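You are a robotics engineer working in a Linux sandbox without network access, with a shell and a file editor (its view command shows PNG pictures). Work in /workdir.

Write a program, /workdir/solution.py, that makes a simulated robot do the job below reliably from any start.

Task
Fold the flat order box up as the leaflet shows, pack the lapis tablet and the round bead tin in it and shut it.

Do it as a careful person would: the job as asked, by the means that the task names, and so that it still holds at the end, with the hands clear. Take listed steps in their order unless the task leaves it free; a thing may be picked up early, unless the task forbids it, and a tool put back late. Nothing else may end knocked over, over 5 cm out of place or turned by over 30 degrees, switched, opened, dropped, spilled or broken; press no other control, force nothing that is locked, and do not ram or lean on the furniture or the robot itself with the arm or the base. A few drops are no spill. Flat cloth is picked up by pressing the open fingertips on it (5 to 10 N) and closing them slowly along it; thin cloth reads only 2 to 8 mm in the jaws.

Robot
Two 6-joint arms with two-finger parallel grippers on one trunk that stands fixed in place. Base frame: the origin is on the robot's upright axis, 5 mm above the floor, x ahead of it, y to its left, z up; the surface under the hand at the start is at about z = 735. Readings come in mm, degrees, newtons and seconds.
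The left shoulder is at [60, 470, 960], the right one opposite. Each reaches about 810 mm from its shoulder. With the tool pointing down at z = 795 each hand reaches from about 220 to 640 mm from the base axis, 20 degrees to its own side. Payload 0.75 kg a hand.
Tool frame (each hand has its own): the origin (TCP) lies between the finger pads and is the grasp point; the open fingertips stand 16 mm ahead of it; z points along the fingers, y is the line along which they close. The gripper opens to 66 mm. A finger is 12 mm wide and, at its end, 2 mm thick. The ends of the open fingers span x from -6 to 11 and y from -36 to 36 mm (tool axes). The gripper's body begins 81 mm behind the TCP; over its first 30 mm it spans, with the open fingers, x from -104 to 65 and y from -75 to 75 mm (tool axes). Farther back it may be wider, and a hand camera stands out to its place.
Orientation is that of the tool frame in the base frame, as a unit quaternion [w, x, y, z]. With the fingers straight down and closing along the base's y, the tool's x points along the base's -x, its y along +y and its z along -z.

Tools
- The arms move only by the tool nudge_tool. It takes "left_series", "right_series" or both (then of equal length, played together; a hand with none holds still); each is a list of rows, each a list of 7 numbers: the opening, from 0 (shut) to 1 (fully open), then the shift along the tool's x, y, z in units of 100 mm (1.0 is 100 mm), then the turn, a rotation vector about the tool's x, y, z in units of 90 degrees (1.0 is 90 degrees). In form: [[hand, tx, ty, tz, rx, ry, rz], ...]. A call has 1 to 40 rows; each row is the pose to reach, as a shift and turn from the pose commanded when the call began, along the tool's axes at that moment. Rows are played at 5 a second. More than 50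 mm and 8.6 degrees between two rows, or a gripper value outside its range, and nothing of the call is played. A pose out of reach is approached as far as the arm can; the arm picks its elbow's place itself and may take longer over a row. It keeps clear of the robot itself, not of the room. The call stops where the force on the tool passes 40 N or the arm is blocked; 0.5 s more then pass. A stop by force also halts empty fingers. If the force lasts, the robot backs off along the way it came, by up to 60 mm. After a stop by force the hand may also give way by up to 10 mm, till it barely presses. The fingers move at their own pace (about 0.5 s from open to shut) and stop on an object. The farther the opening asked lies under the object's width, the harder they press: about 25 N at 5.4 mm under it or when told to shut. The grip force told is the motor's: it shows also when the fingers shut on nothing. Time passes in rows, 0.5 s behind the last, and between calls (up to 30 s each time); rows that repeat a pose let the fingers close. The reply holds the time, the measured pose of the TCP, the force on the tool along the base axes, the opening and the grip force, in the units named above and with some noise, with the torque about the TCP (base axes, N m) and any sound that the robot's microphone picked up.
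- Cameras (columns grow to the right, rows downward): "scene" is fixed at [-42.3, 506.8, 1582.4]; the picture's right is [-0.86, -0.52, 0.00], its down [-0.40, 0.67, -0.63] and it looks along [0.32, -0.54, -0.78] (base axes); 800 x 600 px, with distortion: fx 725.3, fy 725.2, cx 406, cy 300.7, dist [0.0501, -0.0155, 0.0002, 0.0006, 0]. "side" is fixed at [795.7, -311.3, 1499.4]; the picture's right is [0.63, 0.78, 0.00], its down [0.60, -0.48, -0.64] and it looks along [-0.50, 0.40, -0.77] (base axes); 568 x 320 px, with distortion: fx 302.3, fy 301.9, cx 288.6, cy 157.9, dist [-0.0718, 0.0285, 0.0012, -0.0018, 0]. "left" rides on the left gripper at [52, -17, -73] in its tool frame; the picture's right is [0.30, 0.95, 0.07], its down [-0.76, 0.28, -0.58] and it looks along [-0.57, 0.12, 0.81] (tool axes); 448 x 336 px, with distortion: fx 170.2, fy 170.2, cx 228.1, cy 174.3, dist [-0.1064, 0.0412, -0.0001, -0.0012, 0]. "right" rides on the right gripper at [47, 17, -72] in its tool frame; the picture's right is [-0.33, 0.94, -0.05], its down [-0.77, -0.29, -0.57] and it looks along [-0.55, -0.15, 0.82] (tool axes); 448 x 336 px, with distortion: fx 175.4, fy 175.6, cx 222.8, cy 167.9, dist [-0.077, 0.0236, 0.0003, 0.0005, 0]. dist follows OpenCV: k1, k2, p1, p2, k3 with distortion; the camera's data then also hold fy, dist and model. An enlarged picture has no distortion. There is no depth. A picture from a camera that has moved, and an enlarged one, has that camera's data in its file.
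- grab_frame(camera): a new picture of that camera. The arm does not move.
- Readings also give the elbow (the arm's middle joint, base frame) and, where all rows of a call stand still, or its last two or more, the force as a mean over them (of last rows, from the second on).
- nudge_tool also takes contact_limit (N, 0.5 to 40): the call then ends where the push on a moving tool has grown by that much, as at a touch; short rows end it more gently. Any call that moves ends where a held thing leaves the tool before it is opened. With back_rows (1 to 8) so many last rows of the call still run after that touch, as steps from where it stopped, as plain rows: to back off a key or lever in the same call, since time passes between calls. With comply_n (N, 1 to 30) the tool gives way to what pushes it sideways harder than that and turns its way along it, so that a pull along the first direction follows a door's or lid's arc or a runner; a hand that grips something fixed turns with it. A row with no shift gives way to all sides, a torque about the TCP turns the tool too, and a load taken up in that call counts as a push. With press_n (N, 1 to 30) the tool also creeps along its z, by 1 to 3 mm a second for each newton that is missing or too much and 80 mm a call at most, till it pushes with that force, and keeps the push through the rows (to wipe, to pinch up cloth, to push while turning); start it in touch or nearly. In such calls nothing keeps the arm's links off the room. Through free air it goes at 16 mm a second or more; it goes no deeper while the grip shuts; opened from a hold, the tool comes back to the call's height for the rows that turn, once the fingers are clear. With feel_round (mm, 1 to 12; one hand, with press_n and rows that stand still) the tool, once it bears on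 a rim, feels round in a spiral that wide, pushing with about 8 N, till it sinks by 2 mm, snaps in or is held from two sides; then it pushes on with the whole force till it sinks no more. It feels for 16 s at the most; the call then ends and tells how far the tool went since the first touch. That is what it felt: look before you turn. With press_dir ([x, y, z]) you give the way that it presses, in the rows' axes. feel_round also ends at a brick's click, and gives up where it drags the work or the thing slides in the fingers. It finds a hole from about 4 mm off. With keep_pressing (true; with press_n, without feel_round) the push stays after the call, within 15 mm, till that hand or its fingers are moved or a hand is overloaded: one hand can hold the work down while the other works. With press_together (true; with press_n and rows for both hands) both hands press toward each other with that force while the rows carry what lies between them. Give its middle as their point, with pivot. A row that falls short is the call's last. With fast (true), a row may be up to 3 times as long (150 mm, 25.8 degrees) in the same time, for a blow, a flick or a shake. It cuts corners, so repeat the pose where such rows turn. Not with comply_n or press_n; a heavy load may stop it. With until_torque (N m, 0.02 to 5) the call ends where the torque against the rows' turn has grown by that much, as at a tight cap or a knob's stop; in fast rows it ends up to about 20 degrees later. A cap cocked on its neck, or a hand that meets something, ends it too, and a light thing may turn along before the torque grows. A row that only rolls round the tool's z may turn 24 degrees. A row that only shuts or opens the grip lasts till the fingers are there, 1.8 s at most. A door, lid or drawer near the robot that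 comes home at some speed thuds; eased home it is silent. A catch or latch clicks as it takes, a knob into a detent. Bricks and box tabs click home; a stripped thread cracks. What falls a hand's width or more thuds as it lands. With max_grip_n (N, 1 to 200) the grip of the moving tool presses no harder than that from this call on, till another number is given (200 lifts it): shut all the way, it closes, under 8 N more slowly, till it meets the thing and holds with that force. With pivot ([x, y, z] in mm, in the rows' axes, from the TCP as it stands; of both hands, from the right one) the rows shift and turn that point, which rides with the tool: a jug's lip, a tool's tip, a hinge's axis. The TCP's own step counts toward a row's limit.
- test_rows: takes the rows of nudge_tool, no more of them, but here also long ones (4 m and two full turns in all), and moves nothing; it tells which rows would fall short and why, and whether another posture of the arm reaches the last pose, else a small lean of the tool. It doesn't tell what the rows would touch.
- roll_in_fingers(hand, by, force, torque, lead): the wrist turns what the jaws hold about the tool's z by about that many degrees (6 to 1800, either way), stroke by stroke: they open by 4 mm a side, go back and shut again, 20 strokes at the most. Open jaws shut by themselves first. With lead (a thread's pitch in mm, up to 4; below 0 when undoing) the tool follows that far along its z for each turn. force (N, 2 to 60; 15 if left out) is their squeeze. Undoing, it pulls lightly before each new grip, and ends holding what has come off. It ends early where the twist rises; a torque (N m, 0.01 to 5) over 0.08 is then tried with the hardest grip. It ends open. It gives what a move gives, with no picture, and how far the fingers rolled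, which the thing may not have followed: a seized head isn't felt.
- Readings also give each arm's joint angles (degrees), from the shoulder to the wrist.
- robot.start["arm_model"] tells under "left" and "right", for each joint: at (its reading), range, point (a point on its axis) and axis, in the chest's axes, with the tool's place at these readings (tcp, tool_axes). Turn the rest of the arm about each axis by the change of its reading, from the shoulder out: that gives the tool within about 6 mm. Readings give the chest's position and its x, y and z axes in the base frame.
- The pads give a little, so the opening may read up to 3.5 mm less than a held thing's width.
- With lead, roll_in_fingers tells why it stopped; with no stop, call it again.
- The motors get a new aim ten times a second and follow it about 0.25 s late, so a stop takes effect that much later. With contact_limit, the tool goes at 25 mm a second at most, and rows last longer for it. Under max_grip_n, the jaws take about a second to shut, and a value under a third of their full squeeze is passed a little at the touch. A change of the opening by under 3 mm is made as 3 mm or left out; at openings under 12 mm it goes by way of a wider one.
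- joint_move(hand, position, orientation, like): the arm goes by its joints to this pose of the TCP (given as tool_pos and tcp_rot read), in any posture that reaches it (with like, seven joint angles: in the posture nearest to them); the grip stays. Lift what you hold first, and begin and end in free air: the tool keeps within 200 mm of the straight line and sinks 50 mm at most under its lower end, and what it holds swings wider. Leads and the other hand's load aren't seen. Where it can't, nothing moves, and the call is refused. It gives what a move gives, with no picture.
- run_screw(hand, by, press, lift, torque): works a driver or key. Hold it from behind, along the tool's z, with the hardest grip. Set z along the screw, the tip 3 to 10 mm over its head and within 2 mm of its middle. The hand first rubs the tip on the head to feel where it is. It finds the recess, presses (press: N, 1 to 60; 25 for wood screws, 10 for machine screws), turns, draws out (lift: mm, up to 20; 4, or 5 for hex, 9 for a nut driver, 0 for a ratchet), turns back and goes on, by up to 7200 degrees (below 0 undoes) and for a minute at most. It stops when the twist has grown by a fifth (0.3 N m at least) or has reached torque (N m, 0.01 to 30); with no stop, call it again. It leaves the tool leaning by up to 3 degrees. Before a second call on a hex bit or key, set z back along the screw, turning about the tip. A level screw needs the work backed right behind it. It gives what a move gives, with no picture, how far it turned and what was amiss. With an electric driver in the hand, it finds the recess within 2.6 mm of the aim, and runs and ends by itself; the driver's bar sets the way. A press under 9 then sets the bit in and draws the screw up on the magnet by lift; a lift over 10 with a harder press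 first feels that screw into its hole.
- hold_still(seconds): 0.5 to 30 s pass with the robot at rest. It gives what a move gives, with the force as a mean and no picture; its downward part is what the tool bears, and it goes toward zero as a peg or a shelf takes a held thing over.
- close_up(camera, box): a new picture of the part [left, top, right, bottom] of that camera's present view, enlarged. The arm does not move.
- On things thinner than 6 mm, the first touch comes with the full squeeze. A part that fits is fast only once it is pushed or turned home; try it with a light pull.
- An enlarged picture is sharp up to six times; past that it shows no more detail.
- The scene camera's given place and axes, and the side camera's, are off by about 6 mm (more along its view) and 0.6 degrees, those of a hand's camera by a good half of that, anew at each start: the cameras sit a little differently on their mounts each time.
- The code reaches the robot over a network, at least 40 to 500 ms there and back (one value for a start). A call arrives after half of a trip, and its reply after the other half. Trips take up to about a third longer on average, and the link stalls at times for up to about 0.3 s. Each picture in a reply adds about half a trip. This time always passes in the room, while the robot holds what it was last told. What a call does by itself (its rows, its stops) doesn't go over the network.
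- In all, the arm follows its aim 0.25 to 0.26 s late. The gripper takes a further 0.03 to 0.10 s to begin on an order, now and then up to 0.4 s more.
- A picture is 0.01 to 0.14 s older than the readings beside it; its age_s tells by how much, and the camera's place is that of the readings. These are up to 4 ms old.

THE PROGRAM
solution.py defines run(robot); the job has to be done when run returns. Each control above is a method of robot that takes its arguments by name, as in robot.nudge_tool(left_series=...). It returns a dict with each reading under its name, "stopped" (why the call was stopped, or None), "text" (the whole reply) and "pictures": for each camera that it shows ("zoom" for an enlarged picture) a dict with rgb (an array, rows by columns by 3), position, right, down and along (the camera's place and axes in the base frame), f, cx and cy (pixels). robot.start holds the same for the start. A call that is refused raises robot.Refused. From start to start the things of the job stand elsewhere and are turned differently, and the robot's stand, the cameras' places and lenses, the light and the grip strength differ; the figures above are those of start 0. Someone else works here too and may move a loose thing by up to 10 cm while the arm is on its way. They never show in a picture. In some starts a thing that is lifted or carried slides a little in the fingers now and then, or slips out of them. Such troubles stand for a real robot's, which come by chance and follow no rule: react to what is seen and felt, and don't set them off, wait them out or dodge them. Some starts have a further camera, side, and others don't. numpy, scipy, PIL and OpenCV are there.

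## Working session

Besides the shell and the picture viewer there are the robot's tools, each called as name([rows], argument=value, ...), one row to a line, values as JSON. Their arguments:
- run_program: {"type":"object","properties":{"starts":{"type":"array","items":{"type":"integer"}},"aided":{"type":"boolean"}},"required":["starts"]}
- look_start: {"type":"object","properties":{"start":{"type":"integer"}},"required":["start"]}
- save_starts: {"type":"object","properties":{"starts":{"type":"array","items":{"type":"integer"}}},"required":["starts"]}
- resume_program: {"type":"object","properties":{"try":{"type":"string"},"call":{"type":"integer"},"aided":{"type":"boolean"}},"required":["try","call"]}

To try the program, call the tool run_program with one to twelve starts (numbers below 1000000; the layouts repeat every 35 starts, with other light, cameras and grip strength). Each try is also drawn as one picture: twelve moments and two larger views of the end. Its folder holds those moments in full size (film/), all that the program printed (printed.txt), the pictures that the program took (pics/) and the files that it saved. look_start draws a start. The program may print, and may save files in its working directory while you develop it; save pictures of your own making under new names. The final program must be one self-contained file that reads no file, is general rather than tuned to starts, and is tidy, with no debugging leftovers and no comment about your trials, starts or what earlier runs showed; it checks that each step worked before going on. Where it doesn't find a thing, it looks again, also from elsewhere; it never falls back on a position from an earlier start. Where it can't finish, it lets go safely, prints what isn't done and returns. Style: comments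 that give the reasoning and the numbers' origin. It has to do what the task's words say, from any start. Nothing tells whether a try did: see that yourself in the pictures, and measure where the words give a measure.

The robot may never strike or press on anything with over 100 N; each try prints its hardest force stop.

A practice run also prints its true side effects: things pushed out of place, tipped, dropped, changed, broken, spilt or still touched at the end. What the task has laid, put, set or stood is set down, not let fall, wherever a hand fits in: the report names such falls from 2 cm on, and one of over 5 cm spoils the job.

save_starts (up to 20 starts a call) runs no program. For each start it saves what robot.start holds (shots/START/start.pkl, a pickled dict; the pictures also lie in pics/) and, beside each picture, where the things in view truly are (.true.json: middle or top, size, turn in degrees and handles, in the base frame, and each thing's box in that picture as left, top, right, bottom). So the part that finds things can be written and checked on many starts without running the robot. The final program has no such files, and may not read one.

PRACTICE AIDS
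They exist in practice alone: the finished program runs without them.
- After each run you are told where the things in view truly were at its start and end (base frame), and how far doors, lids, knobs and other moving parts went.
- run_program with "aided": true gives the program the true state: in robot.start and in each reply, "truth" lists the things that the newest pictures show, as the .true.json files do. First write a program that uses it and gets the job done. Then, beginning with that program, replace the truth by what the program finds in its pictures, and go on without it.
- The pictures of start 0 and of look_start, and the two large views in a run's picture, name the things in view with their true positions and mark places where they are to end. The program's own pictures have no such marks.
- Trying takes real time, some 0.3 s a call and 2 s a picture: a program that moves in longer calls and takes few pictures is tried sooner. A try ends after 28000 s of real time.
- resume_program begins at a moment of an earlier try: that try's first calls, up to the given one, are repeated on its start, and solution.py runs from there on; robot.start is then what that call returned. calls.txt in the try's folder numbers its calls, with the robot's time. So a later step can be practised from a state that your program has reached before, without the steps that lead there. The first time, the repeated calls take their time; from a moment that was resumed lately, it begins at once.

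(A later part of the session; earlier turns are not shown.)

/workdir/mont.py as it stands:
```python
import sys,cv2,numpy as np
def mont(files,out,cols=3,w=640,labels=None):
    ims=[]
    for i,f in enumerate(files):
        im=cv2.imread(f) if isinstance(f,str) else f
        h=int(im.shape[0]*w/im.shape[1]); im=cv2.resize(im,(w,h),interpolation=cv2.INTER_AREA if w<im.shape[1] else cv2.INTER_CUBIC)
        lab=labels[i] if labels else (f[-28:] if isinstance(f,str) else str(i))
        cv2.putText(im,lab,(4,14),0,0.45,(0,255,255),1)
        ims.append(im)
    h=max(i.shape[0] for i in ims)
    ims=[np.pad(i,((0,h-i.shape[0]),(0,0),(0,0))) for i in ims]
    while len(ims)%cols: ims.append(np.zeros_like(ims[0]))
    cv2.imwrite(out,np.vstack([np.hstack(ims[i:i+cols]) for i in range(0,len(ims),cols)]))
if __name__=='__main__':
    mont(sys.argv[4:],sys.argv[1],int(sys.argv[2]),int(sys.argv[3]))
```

View /workdir/tmp/m.jpg

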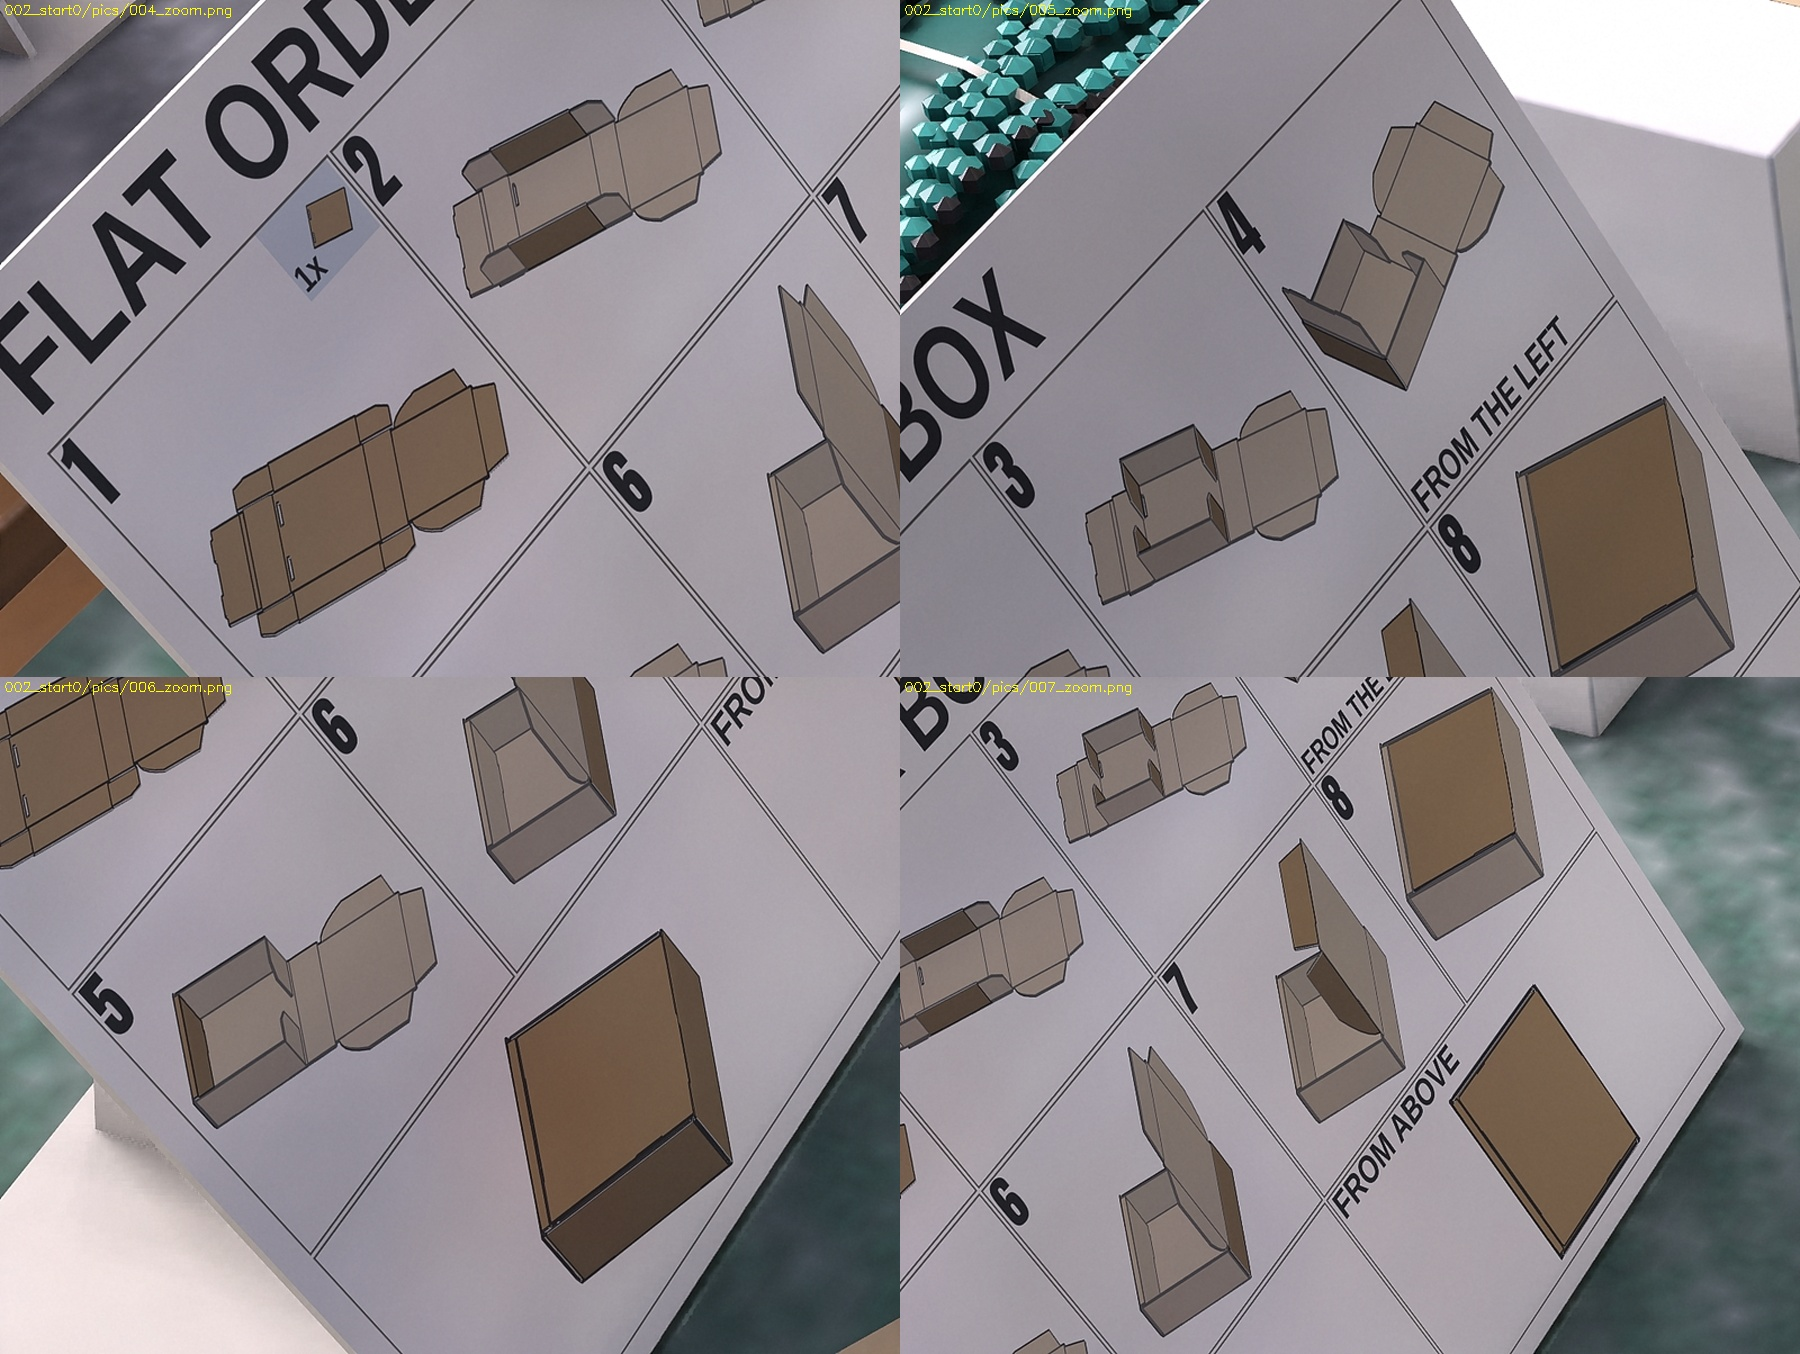

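```bash
cd /workdir; cat > geo.py <<'E'
import json,glob,pickle,numpy as np,cv2
def truth(s):
    T={}
    for f in glob.glob(f'shots/{s}/pics/*.true.json'):
        for t in json.load(open(f))['things']: T[t['name'].replace('flat order box','B').strip()]=t
    return T
def frame(T):
    c=np.array(T['B']['centre'])
    a=np.array(T['B inner wall']['handles'][0]); b=np.array(T['B lid flap']['centre'] if 'B lid flap' in T else T['B lid']['centre'])
    d=a-b; th=np.arctan2(d[1],d[0])-np.pi/2
    R=np.array([[np.cos(th),-np.sin(th),0],[np.sin(th),np.cos(th),0],[0,0,1]])
    return c,R,th
def proj(cam,P):
    d=P-np.array(cam['position']); z=d@np.array(cam['along']); x=d@np.array(cam['right'])/z; y=d@np.array(cam['down'])/z
    k=cam.get('dist')
    if k is not None:
        r2=x*x+y*y; s=1+k[0]*r2+k[1]*r2*r2+k[4]*r2**3
        x,y=x*s+2*k[2]*x*y+k[3]*(r2+2*x*x),y*s+k[2]*(r2+2*y*y)+2*k[3]*x*y
    return np.stack([cam['f']*x+cam['cx'],cam.get('fy',cam['f'])*y+cam['cy']],-1)
if __name__=='__main__':
    acc={}
    for s in range(20):
        T=truth(s); c,R,th=frame(T)
        for n,t in T.items():
            if 'pivot' in t:
                acc.setdefault(n,[]).append(np.r_[(np.array(t['pivot'])-c)@R,(np.array(t['centre'])-c)@R,(np.array(t.get('handles',[c])[0])-c)@R,np.array(t['axis'])@R])
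        print(s,np.round(np.degrees(th),1),'tab',np.round((np.array(T['lapis tablet']['centre'])-c)@R),'tin',np.round((np.array(T['round bead tin']['centre'])-c)@R))
    np.set_printoptions(precision=1,suppress=True,linewidth=200)
    for n,a in sorted(acc.items()): print(f'{n:20s}',np.mean(a,0))
    T=truth(0); c,R,th=frame(T)
E
python3 geo.py
cat > solution.py <<'E'
import numpy as np
def run(robot):
    for b in ([380,230,600,395],[380,380,600,545],[380,240,500,330],[460,240,580,330],[380,360,500,450],[470,360,590,450],[390,450,510,540],[480,450,600,540]):
        robot.close_up(camera='scene',box=b)
E
```

```text
0 -21.3 tab [-82. 327.   7.] tin [-151.  187.    8.]
1 -17.8 tab [ 12. 215.   7.] tin [-254.  336.    7.]
2 1.7 tab [-139.  231.    7.] tin [-10. 256.   7.]Traceback (most recent call last):
  File "/workdir/geo.py", line 23, in <module>
    T=truth(s); c,R,th=frame(T)
                       ~~~~~^^^
  File "/workdir/geo.py", line 9, in frame
    a=np.array(T['B inner wall']['handles'][0]); b=np.array(T['B lid flap']['centre'] if 'B lid flap' in T else T['B lid']['centre'])
               ~^^^^^^^^^^^^^^^^
KeyError: 'B inner wall'
```

run_program(starts=[1], aided=true)

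```text
start 1: the program ran to its end; ended at 2 s after 8 calls; force stops 0; side effects: none; picture: runs/003_start1/film.png
truly, at the start (base frame, mm): flat order box middle [481.0, -258.0, 739.0], turned 162.0 degrees; lapis tablet middle [558.0, -57.0, 746.0], turned -32.0 degrees; flat order box inside top [480.0, -260.0, 740.0], turned 162.0 degrees; round bead tin middle [342.0, 140.0, 746.0], turned 107.0 degrees; flat order box right side middle [380.0, -226.0, 739.0], turned to -0.0 degrees (shut 90.0, open 0.0); flat order box right front ear middle [412.0, -128.0, 739.0], turned to -0.0 degrees (shut 90.0, open 0.0); flat order box right back ear middle [350.0, -321.0, 739.0], turned to 0.0 degrees (shut 90.0, open 0.0); flat order box front wall middle [512.0, -162.0, 739.0], turned to -0.0 degrees (shut 90.0, open 0.0); flat order box back wall middle [450.0, -354.0, 739.0], turned to -0.0 degrees (shut 90.0, open 0.0); flat order box wall top middle [520.0, -136.0, 739.0], turned to -0.0 degrees (shut 90.0, open 0.0); flat order box inner wall middle [528.0, -111.0, 739.0], turned to 0.0 degrees (shut 90.0, open 0.0); flat order box right lid wing middle [329.0, -419.0, 739.0], turned to 0.0 degrees (shut 90.0, open 0.0); flat order box left side middle [581.0, -291.0, 739.0], turned to -0.0 degrees (shut 90.0, open 0.0); flat order box lid middle [421.0, -445.0, 739.0], turned to 0.0 degrees (shut 90.0, open 0.0); flat order box left front ear middle [613.0, -193.0, 739.0], turned to -0.0 degrees (shut 90.0, open 0.0); flat order box left back ear middle [551.0, -386.0, 739.0], turned to 0.0 degrees (shut 90.0, open 0.0)
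truly, at the end (base frame, mm): flat order box middle [481.0, -258.0, 739.0], turned 162.0 degrees; lapis tablet middle [558.0, -57.0, 746.0], turned -32.0 degrees; flat order box inside top [480.0, -260.0, 740.0], turned 162.0 degrees; round bead tin middle [342.0, 140.0, 746.0], turned 107.0 degrees; flat order box right side middle [380.0, -226.0, 739.0], turned to -0.0 degrees (shut 90.0, open 0.0); flat order box right front ear middle [412.0, -128.0, 739.0], turned to -0.0 degrees (shut 90.0, open 0.0); flat order box right back ear middle [350.0, -321.0, 739.0], turned to 0.0 degrees (shut 90.0, open 0.0); flat order box front wall middle [512.0, -162.0, 739.0], turned to -0.0 degrees (shut 90.0, open 0.0); flat order box back wall middle [450.0, -354.0, 739.0], turned to -0.0 degrees (shut 90.0, open 0.0); flat order box wall top middle [520.0, -136.0, 739.0], turned to -0.0 degrees (shut 90.0, open 0.0); flat order box inner wall middle [528.0, -111.0, 739.0], turned to 0.0 degrees (shut 90.0, open 0.0); flat order box right lid wing middle [329.0, -419.0, 739.0], turned to 0.0 degrees (shut 90.0, open 0.0); flat order box left side middle [581.0, -291.0, 739.0], turned to -0.0 degrees (shut 90.0, open 0.0); flat order box lid middle [421.0, -445.0, 739.0], turned to 0.0 degrees (shut 90.0, open 0.0); flat order box left front ear middle [613.0, -193.0, 739.0], turned to -0.0 degrees (shut 90.0, open 0.0); flat order box left back ear middle [551.0, -386.0, 739.0], turned to 0.0 degrees (shut 90.0, open 0.0)
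truly, parts that move: flat order box right side turns from 90 (shut) to 0 (open) degrees: -0 at the start, -0 to -0 on the way, -0 at the end; flat order box right front ear turns from 90 (shut) to 0 (open) degrees: -0 at the start, -0 to -0 on the way, -0 at the end; flat order box right back ear turns from 90 (shut) to 0 (open) degrees: 0 at the start, 0 to 0 on the way, 0 at the end; flat order box front wall turns from 90 (shut) to 0 (open) degrees: -0 at the start, -0 to -0 on the way, -0 at the end; flat order box back wall turns from 90 (shut) to 0 (open) degrees: -0 at the start, -0 to -0 on the way, -0 at the end; flat order box wall top turns from 90 (shut) to 0 (open) degrees: -0 at the start, -0 to -0 on the way, -0 at the end; flat order box inner wall turns from 90 (shut) to 0 (open) degrees: 0 at the start, 0 to 0 on the way, 0 at the end; flat order box right lid wing turns from 90 (shut) to 0 (open) degrees: 0 at the start, 0 to 0 on the way, 0 at the end
```

```bash
cd /workdir; python3 - <<'E'
import re
s=open('geo.py').read()
s=s.replace("""    a=np.array(T['B inner wall']['handles'][0]); b=np.array(T['B lid flap']['centre'] if 'B lid flap' in T else T['B lid']['centre'])
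    d=a-b; th=np.arctan2(d[1],d[0])-np.pi/2
""","""    P=np.array([T[n]['centre'] for n in ['B','B inner wall','B wall top','B front wall','B back wall','B lid','B lid flap'] if n in T])[:,:2]
    th=np.radians(T['B']['yaw']-180); th=(th+np.pi)%(2*np.pi)-np.pi
    if len(P)>3:
        d=np.linalg.svd(P-P.mean(0))[2][0]; d*=np.sign(d[1]); th=np.arctan2(d[1],d[0])-np.pi/2
""")
open('geo.py','w').write(s)
E
python3 geo.py
cat > rect.py <<'E'
from geo import *
T=truth(1); c,R,th=frame(T)
S=3.2
xs=np.arange(-150,150,1/S); ys=np.arange(210,-330,-1/S)
Y,X=np.meshgrid(ys,xs[::-1])
P=np.stack([X,Y,0*X+1.5],-1)@R.T+c
out=np.zeros(X.shape+(3,),np.uint8)
for f in ['runs/003_start1/pics/000_scene']+[f'runs/003_start1/pics/00{i}_zoom' for i in range(1,9)]:
    cam=json.load(open(f+'.json')); im=cv2.imread(f+'.png'); uv=proj(cam,P).astype(np.float32)
    w=cv2.remap(im,uv[...,0],uv[...,1],cv2.INTER_LINEAR)
    m=(uv[...,0]>0)&(uv[...,1]>0)&(uv[...,0]<im.shape[1]-1)&(uv[...,1]<im.shape[0]-1)
    out[m]=w[m]
cv2.imwrite('tmp/rect.png',out)
print(open('runs/003_start1/pics/003_zoom.json').read())
E
python3 rect.py
```

```text
0 -21.3 tab [-82. 326.   7.] tin [-151.  187.    8.]
1 -17.8 tab [ 12. 215.   7.] tin [-254.  337.    7.]
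2 1.8 tab [-139.  231.    7.] tin [-10. 256.   7.]
3 -34.4 tab [-262.  247.    7.] tin [-309.  130.    8.]
4 -14.6 tab [-68. 251.   8.] tin [-136.  171.    8.]
5 1.4 tab [ 65. 316.   7.] tin [-27. 371.   8.]
6 -18.5 tab [-157.  177.    7.] tin [-14. 277.   7.]
7 -7.2 tab [ 49. 367.   6.] tin [-55. 270.   7.]
8 -3.9 tab [ 41. 300.   7.] tin [195. 298.   8.]
9 15.0 tab [  5. 245.   7.] tin [-21. 331.   7.]
10 -13.8 tab [ 96. 344.   6.] tin [-52. 244.   7.]
11 -7.0 tab [ 81. 295.   6.] tin [-61. 337.   7.]
12 -29.5 tab [-107.  213.    7.] tin [-25. 287.   7.]
13 -46.3 tab [-135.  187.    8.] tin [-216.   91.    8.]
14 21.1 tab [ -2. 297.   6.] tin [ 83. 403.   8.]
15 15.9 tab [186. 232.   6.] tin [-52. 261.   8.]
16 -19.4 tab [ -7. 229.   7.] tin [-61. 295.   8.]
17 28.6 tab [305. 114.   6.] tin [143. 211.   7.]
18 7.1 tab [ 95. 222.   7.] tin [116. 385.   7.]
19 3.3 tab [116. 173.   8.] tin [-93. 247.   8.]
B back wall          [  -0.1  -76.8    0.    -0.1 -100.8    0.     0.     0.     0.    -1.     0.     0. ]
B front wall         [ -0.2  76.4   0.   -0.2 100.8   0.    0.    0.    0.    1.   -0.    0. ]
B inner wall         [ -0.2 131.4   0.   -0.2 155.    0.   -0.2 170.7   0.    1.   -0.    0. ]
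B left back ear      [ 106.1  -73.3    0.   105.4 -100.3    0.    95.7 -120.9    0.    -1.     0.     0. ]
B left front ear     [106.   73.    0.  105.4 102.4   0.   95.7 125.    0.    1.   -0.    0. ]
B left lid wing      [  76.9 -196.2    0.    95.3 -199.4    0.   109.  -210.4    0.    -0.    -1.     0. ]
B left side          [ 81.3  -0.1   0.  105.6  -0.    0.    0.    0.    0.   -0.   -1.    0. ]
B lid                [  -0.2 -124.7    0.    -0.1 -196.2    0.     0.     0.     0.    -1.     0.     0. ]
B lid flap           [  -0.1 -267.9    0.    -0.3 -287.4    0.    -0.  -299.7    0.    -1.     0.     0. ]
B right back ear     [-106.4  -73.4    0.  -105.6 -100.4    0.  -101.4 -120.8    0.    -1.     0.     0. ]
B right front ear    [-106.4   73.1    0.  -105.7  102.5    0.  -101.3  125.2    0.     1.    -0.     0. ]
B right lid wing     [ -77.  -196.5    0.   -95.4 -199.5    0.  -109.  -210.6    0.     0.     1.     0. ]
B right side         [ -81.7   -0.1    0.  -105.9   -0.1    0.     0.     0.     0.     0.     1.     0. ]
B wall top           [ -0.1 124.5   0.   -0.  128.1   0.    0.    0.    0.    1.   -0.    0. ]
{"position": [169.6, -808.1, 1528.3], "right": [0.9451, -0.3268, 0.0], "down": [-0.2474, -0.7156, -0.6533], "along": [0.2135, 0.6174, -0.7571], "f": 4325.6, "cx": 146.3, "cy": 414.8, "age_s": 0.064}
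```

View /workdir/tmp/rect.png

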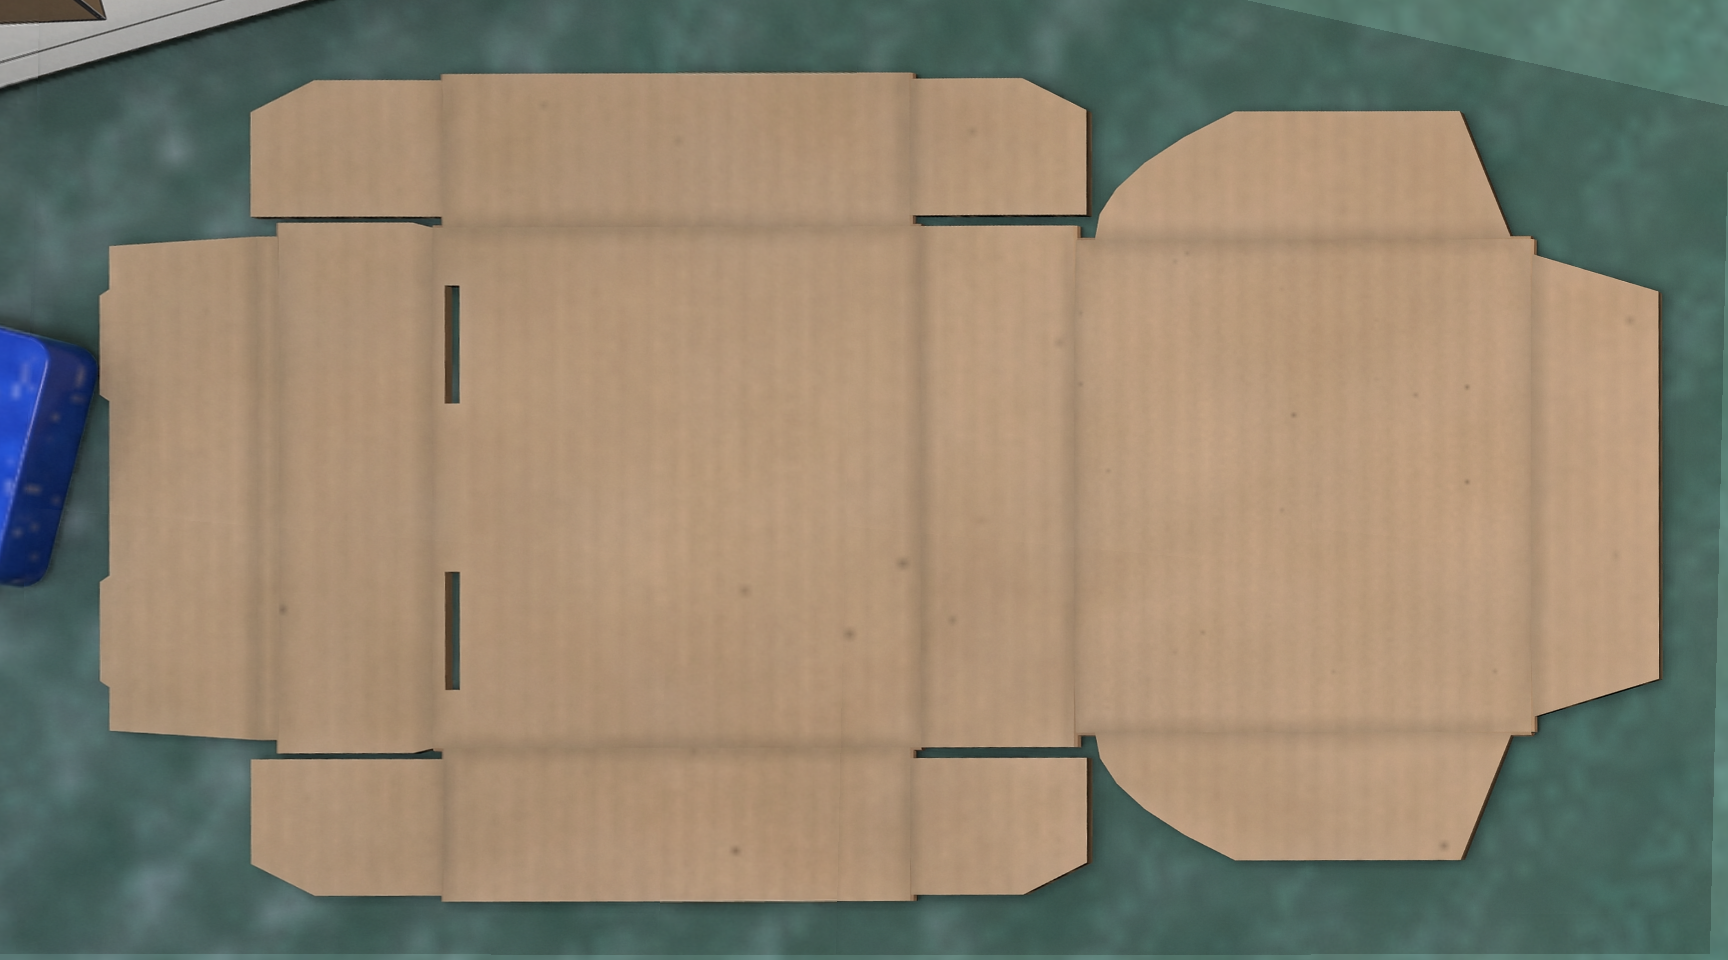

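```bash
cd /workdir
cat > lib0.py <<'E'
import numpy as np, pickle, cv2
from scipy.spatial.transform import Rotation as Rot
np.set_printoptions(precision=1,suppress=True,linewidth=200)
def unit(v):
    v=np.asarray(v,float); return v/np.linalg.norm(v)
def rot(axis,deg): return Rot.from_rotvec(unit(axis)*np.radians(deg)).as_matrix()
def pose(p,R):
    T=np.eye(4); T[:3,:3]=R; T[:3,3]=p; return T
def aim(z,y):
    z=unit(z); y=unit(np.asarray(y,float)-z*np.dot(z,y)); return np.column_stack([np.cross(y,z),y,z])
inv=np.linalg.inv
DOWN=aim([0,0,-1],[0,1,0])
class Bot:
    def __init__(s,robot):
        s.r=robot; s.last=robot.start; s.log=[]
        s.cmd={h:s.read(h) for h in('left','right')}; s.grip={h:min(1,s.last[h+'_grip_width']/66) for h in s.cmd}
        s.note('start')
    def note(s,tag):
        d={k:v for k,v in s.last.items() if k!='pictures'}
        d['pics']={c:{k:v for k,v in p.items() if k!='rgb'} for c,p in s.last.get('pictures',{}).items()}
        d['tag']=tag; d['cmd']={h:T.copy() for h,T in s.cmd.items()}; d['n']=len(s.log); s.log.append(d)
    def save(s): pickle.dump(s.log,open('log.pkl','wb'))
    def read(s,h):
        q=s.last[h+'_tcp_rot']; return pose(s.last[h+'_tool_pos'],Rot.from_quat([*q[1:],q[0]]).as_matrix())
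    def call(s,name,tag='',**k):
        s.last=getattr(s.r,name)(**k); s.note(name+' '+tag); return s.last
    def path(s,h,ways,step,turn):
        out=[]; A=s.cmd[h]
        for B in ways:
            rv=Rot.from_matrix(A[:3,:3].T@B[:3,:3]).as_rotvec()
            n=int(max(1,np.ceil(np.linalg.norm(B[:3,3]-A[:3,3])/step),np.ceil(np.degrees(np.linalg.norm(rv))/turn)))
            for i in range(1,n+1): out.append(pose(A[:3,3]+(B[:3,3]-A[:3,3])*i/n,A[:3,:3]@Rot.from_rotvec(rv*i/n).as_matrix()))
            A=B
        return out
    def move(s,step=30,turn=7,grip={},tag='',hold=0,kw={},**ways):
        P={h:s.path(h,w if isinstance(w,list) else [w],step,turn) for h,w in ways.items()}
        s.grip.update(grip); n=max(map(len,P.values()))+hold
        for h in P: P[h]+=[P[h][-1]]*(n-len(P[h]))
        for i in range(0,n,40):
            k={}
            for h in P:
                rows=[]
                for T in P[h][i:i+40]:
                    D=inv(s.cmd[h])@T; rows.append([float(s.grip[h]),*map(float,D[:3,3]/100),*map(float,Rot.from_matrix(D[:3,:3]).as_rotvec()/(np.pi/2))])
                k[h+'_series']=rows; s.cmd[h]=T
            r=s.call('nudge_tool',tag,**k,**kw)
            if r['stopped']:
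                print('STOPPED',tag,r['stopped'])
                for h in P: s.cmd[h]=s.read(h)
                break
        return r
    def jmove(s,h,T,tag=''):
        q=Rot.from_matrix(T[:3,:3]).as_quat(); old=s.cmd[h]; s.cmd[h]=T
        try: return s.call('joint_move',tag,hand=h,position=list(map(float,T[:3,3])),orientation=[float(q[3]),*map(float,q[:3])])
        except s.r.Refused as e: print('refused',e); s.cmd[h]=old
    def pic(s,cam,tag=''): return s.call('grab_frame',tag,camera=cam)['pictures'][cam]
    def truth(s): return {t['name'].replace('flat order box','B').strip():t for t in (s.last['truth']['things'] if isinstance(s.last['truth'],dict) else s.last['truth'])}
def boxpose(t):
    return pose(np.array(t['B']['centre'])-[0,0,1.5],rot([0,0,1],t['B']['yaw']-180))
E
cat > e1.py <<'E'
def run(robot):
    b=Bot(robot); B=boxpose(b.truth())
    rng=np.random.default_rng(0)
    print(robot.test_rows(right_series=[[1,-3,3,0,0,0,0],[1,-6,6,0,0,0,0]])['text'])
    b.log.append({'tag':'test'})
    try:
        b.jmove('right',pose([330,-350,950],DOWN)); print(b.last['text'])
        b.jmove('left',pose([330,350,950],DOWN))
        for h,sg in(('right',-1),('left',1)):
            b.move(**{h:b.cmd[h]},grip={h:0},hold=3); b.pic(h,'shut')
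            b.move(**{h:b.cmd[h]},grip={h:1},hold=3); b.pic(h,'open')
            for i in range(16):
                p=B[:3,3]+[rng.uniform(-10,50),sg*rng.uniform(0,90)+(50 if sg>0 else 0),rng.uniform(70,170)]
                R=rot([1,0,0],-sg*rng.uniform(0 if sg<0 else 15,50))@rot([0,1,0],rng.uniform(-35,5))@rot([0,0,1],rng.uniform(-100,100))@DOWN
                b.move(**{h:pose(p,R)}); b.pic(h,'cal')
            b.move(**{h:pose([330,sg*350,950],DOWN)})
        b.pic('scene')
    finally: b.save()
E
cat lib0.py e1.py > solution.py
```

```text
(no output)
```

run_program(starts=[7], aided=true)

```text
start 7: the program ran to its end; ended at 101 s after 78 calls; force stops 0; side effects: none; picture: runs/004_start7/film.png
truly, at the start (base frame, mm): flat order box middle [391.0, -75.0, 736.0], turned 173.0 degrees; lapis tablet middle [486.0, 283.0, 742.0], turned 86.0 degrees; flat order box inside top [390.0, -76.0, 737.0], turned 173.0 degrees; round bead tin middle [370.0, 200.0, 743.0], turned 9.0 degrees; flat order box inner wall middle [410.0, 79.0, 736.0], turned to 0.0 degrees (shut 90.0, open 0.0); flat order box wall top middle [407.0, 52.0, 736.0], turned to -0.0 degrees (shut 90.0, open 0.0); flat order box front wall middle [403.0, 25.0, 736.0], turned to -0.0 degrees (shut 90.0, open 0.0); flat order box right front ear middle [299.0, 40.0, 736.0], turned to -0.0 degrees (shut 90.0, open 0.0); flat order box right back ear middle [273.0, -161.0, 736.0], turned to 0.0 degrees (shut 90.0, open 0.0); flat order box back wall middle [378.0, -175.0, 736.0], turned to -0.0 degrees (shut 90.0, open 0.0); flat order box right side middle [286.0, -61.0, 736.0], turned to -0.0 degrees (shut 90.0, open 0.0); flat order box left front ear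 middle [508.0, 14.0, 736.0], turned to -0.0 degrees (shut 90.0, open 0.0); flat order box right lid wing middle [271.0, -260.0, 736.0], turned to 0.0 degrees (shut 90.0, open 0.0); flat order box lid middle [366.0, -269.0, 736.0], turned to 0.0 degrees (shut 90.0, open 0.0); flat order box left back ear middle [483.0, -187.0, 736.0], turned to 0.0 degrees (shut 90.0, open 0.0); flat order box left side middle [495.0, -88.0, 736.0], turned to -0.0 degrees (shut 90.0, open 0.0)
truly, at the end (base frame, mm): flat order box middle [384.0, -72.0, 736.0], turned 175.0 degrees; lapis tablet middle [486.0, 283.0, 742.0], turned 86.0 degrees; flat order box inside top [384.0, -74.0, 737.0], turned 175.0 degrees; round bead tin middle [370.0, 200.0, 743.0], turned 9.0 degrees; order box leaflet middle [740.0, -175.0, 867.0], turned -83.0 degrees; flat order box left side middle [489.0, -82.0, 736.0], turned to 0.0 degrees (shut 90.0, open 0.0); flat order box left back ear middle [479.0, -182.0, 736.0], turned to 0.0 degrees (shut 90.0, open 0.0); flat order box left front ear middle [499.0, 20.0, 736.0], turned to 0.0 degrees (shut 90.0, open 0.0); flat order box left lid wing middle [460.0, -280.0, 736.0], turned to 0.0 degrees (shut 90.0, open 0.0); flat order box back wall middle [374.0, -173.0, 736.0], turned to -0.0 degrees (shut 90.0, open 0.0); flat order box right front ear middle [289.0, 40.0, 736.0], turned to 0.0 degrees (shut 90.0, open 0.0); flat order box inner wall middle [399.0, 82.0, 736.0], turned to 0.0 degrees (shut 90.0, open 0.0); flat order box wall top middle [396.0, 55.0, 736.0], turned to 0.0 degrees (shut 90.0, open 0.0); flat order box front wall middle [394.0, 28.0, 736.0], turned to 0.0 degrees (shut 90.0, open 0.0); flat order box lid middle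 [365.0, -268.0, 736.0], turned to 0.0 degrees (shut 90.0, open 0.0); flat order box right side middle [279.0, -62.0, 736.0], turned to 0.0 degrees (shut 90.0, open 0.0)
truly, parts that move: flat order box inner wall turns from 90 (shut) to 0 (open) degrees: 0 at the start, 0 to 0 on the way, 0 at the end; flat order box wall top turns from 90 (shut) to 0 (open) degrees: -0 at the start, -0 to -0 on the way, 0 at the end; flat order box front wall turns from 90 (shut) to 0 (open) degrees: -0 at the start, -0 to -0 on the way, 0 at the end; flat order box right front ear turns from 90 (shut) to 0 (open) degrees: -0 at the start, -0 to -0 on the way, 0 at the end; flat order box right back ear turns from 90 (shut) to 0 (open) degrees: 0 at the start, 0 to 0 on the way, 0 at the end; flat order box back wall turns from 90 (shut) to 0 (open) degrees: -0 at the start, -0 to -0 on the way, -0 at the end; flat order box right side turns from 90 (shut) to 0 (open) degrees: -0 at the start, -0 to -0 on the way, 0 at the end; flat order box left front ear turns from 90 (shut) to 0 (open) degrees: -0 at the start, -0 to -0 on the way, 0 at the end
right hand would fall short: row 1, 2 (row 1: the arm is stretched; short by 324.0 mm and 0.0 degrees; no clear posture reaches the last pose from here)
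time_s: 1.8
left_tool_pos: [376.4, 182.0, 964.0]
left_tcp_rot: [-0.006, 0.0, 1.0, 0.007]
left_wrist_force: [-3.4, 3.5, -2.0]
left_moment: [-0.15, -0.12, -0.05]
left_grip_width: 66.0
left_gripper_force: 0.1
left_joint angles: [42.3, 15.9, 0.0, 87.3, -0.1, 77.9, 42.3]
left_elbow: [162.9, 376.1, 1231.8]
right_tool_pos: [329.2, -348.5, 942.1]
right_tcp_rot: [-0.014, 0.0, 1.0, -0.006]
right_wrist_force: [4.8, 2.6, 0.2]
right_moment: [-0.06, 0.17, 0.0]
right_grip_width: 66.0
right_gripper_force: 0.2
right_joint angles: [24.3, -6.0, 0.0, 120.2, 0.0, 67.7, 24.2]
right_elbow: [84.9, -459.0, 1265.0]
chest position: [-0.1, 0.1, 960.0]
chest axes: [[1.0, 0.0, 0.0], [0.0, 1.0, 0.0], [0.0, 0.0, 1.0]]
```

```bash
cd /workdir; d=$(ls -d runs/* | tail -1); head -8 $d/printed.txt; python3 mont.py tmp/m.jpg 4 448 $(ls $d/pics/*right.png | sed -n '2,9p') $(ls $d/pics/*left.png | sed -n '2,5p'); python3 - <<E
from lib0 import *
L=pickle.load(open('$d/log.pkl','rb'))
for l in L:
    if l['tag'].startswith('grab') and 'scene' not in l['pics']:
        h=list(l['pics'])[0]; q=l[h+'_tcp_rot']; R=Rot.from_quat([*q[1:],q[0]]).as_matrix(); C=l['cmd'][h]
        print(l['n'],h[0],np.array(l[h+'_tool_pos'])-C[:3,3],np.degrees(Rot.from_matrix(R@C[:3,:3].T).as_rotvec()),np.array(l[h+'_wrist_force']))
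E
```

```text
right hand would fall short: row 1, 2 (row 1: the arm is stretched; short by 324.0 mm and 0.0 degrees; no clear posture reaches the last pose from here)
time_s: 1.8
left_tool_pos: [376.4, 182.0, 964.0]
left_tcp_rot: [-0.006, 0.0, 1.0, 0.007]
left_wrist_force: [-3.4, 3.5, -2.0]
left_moment: [-0.15, -0.12, -0.05]
left_grip_width: 66.0
left_gripper_force: 0.1Traceback (most recent call last):
  File "<stdin>", line 5, in <module>
KeyError: 'right_tcp_rot'
```

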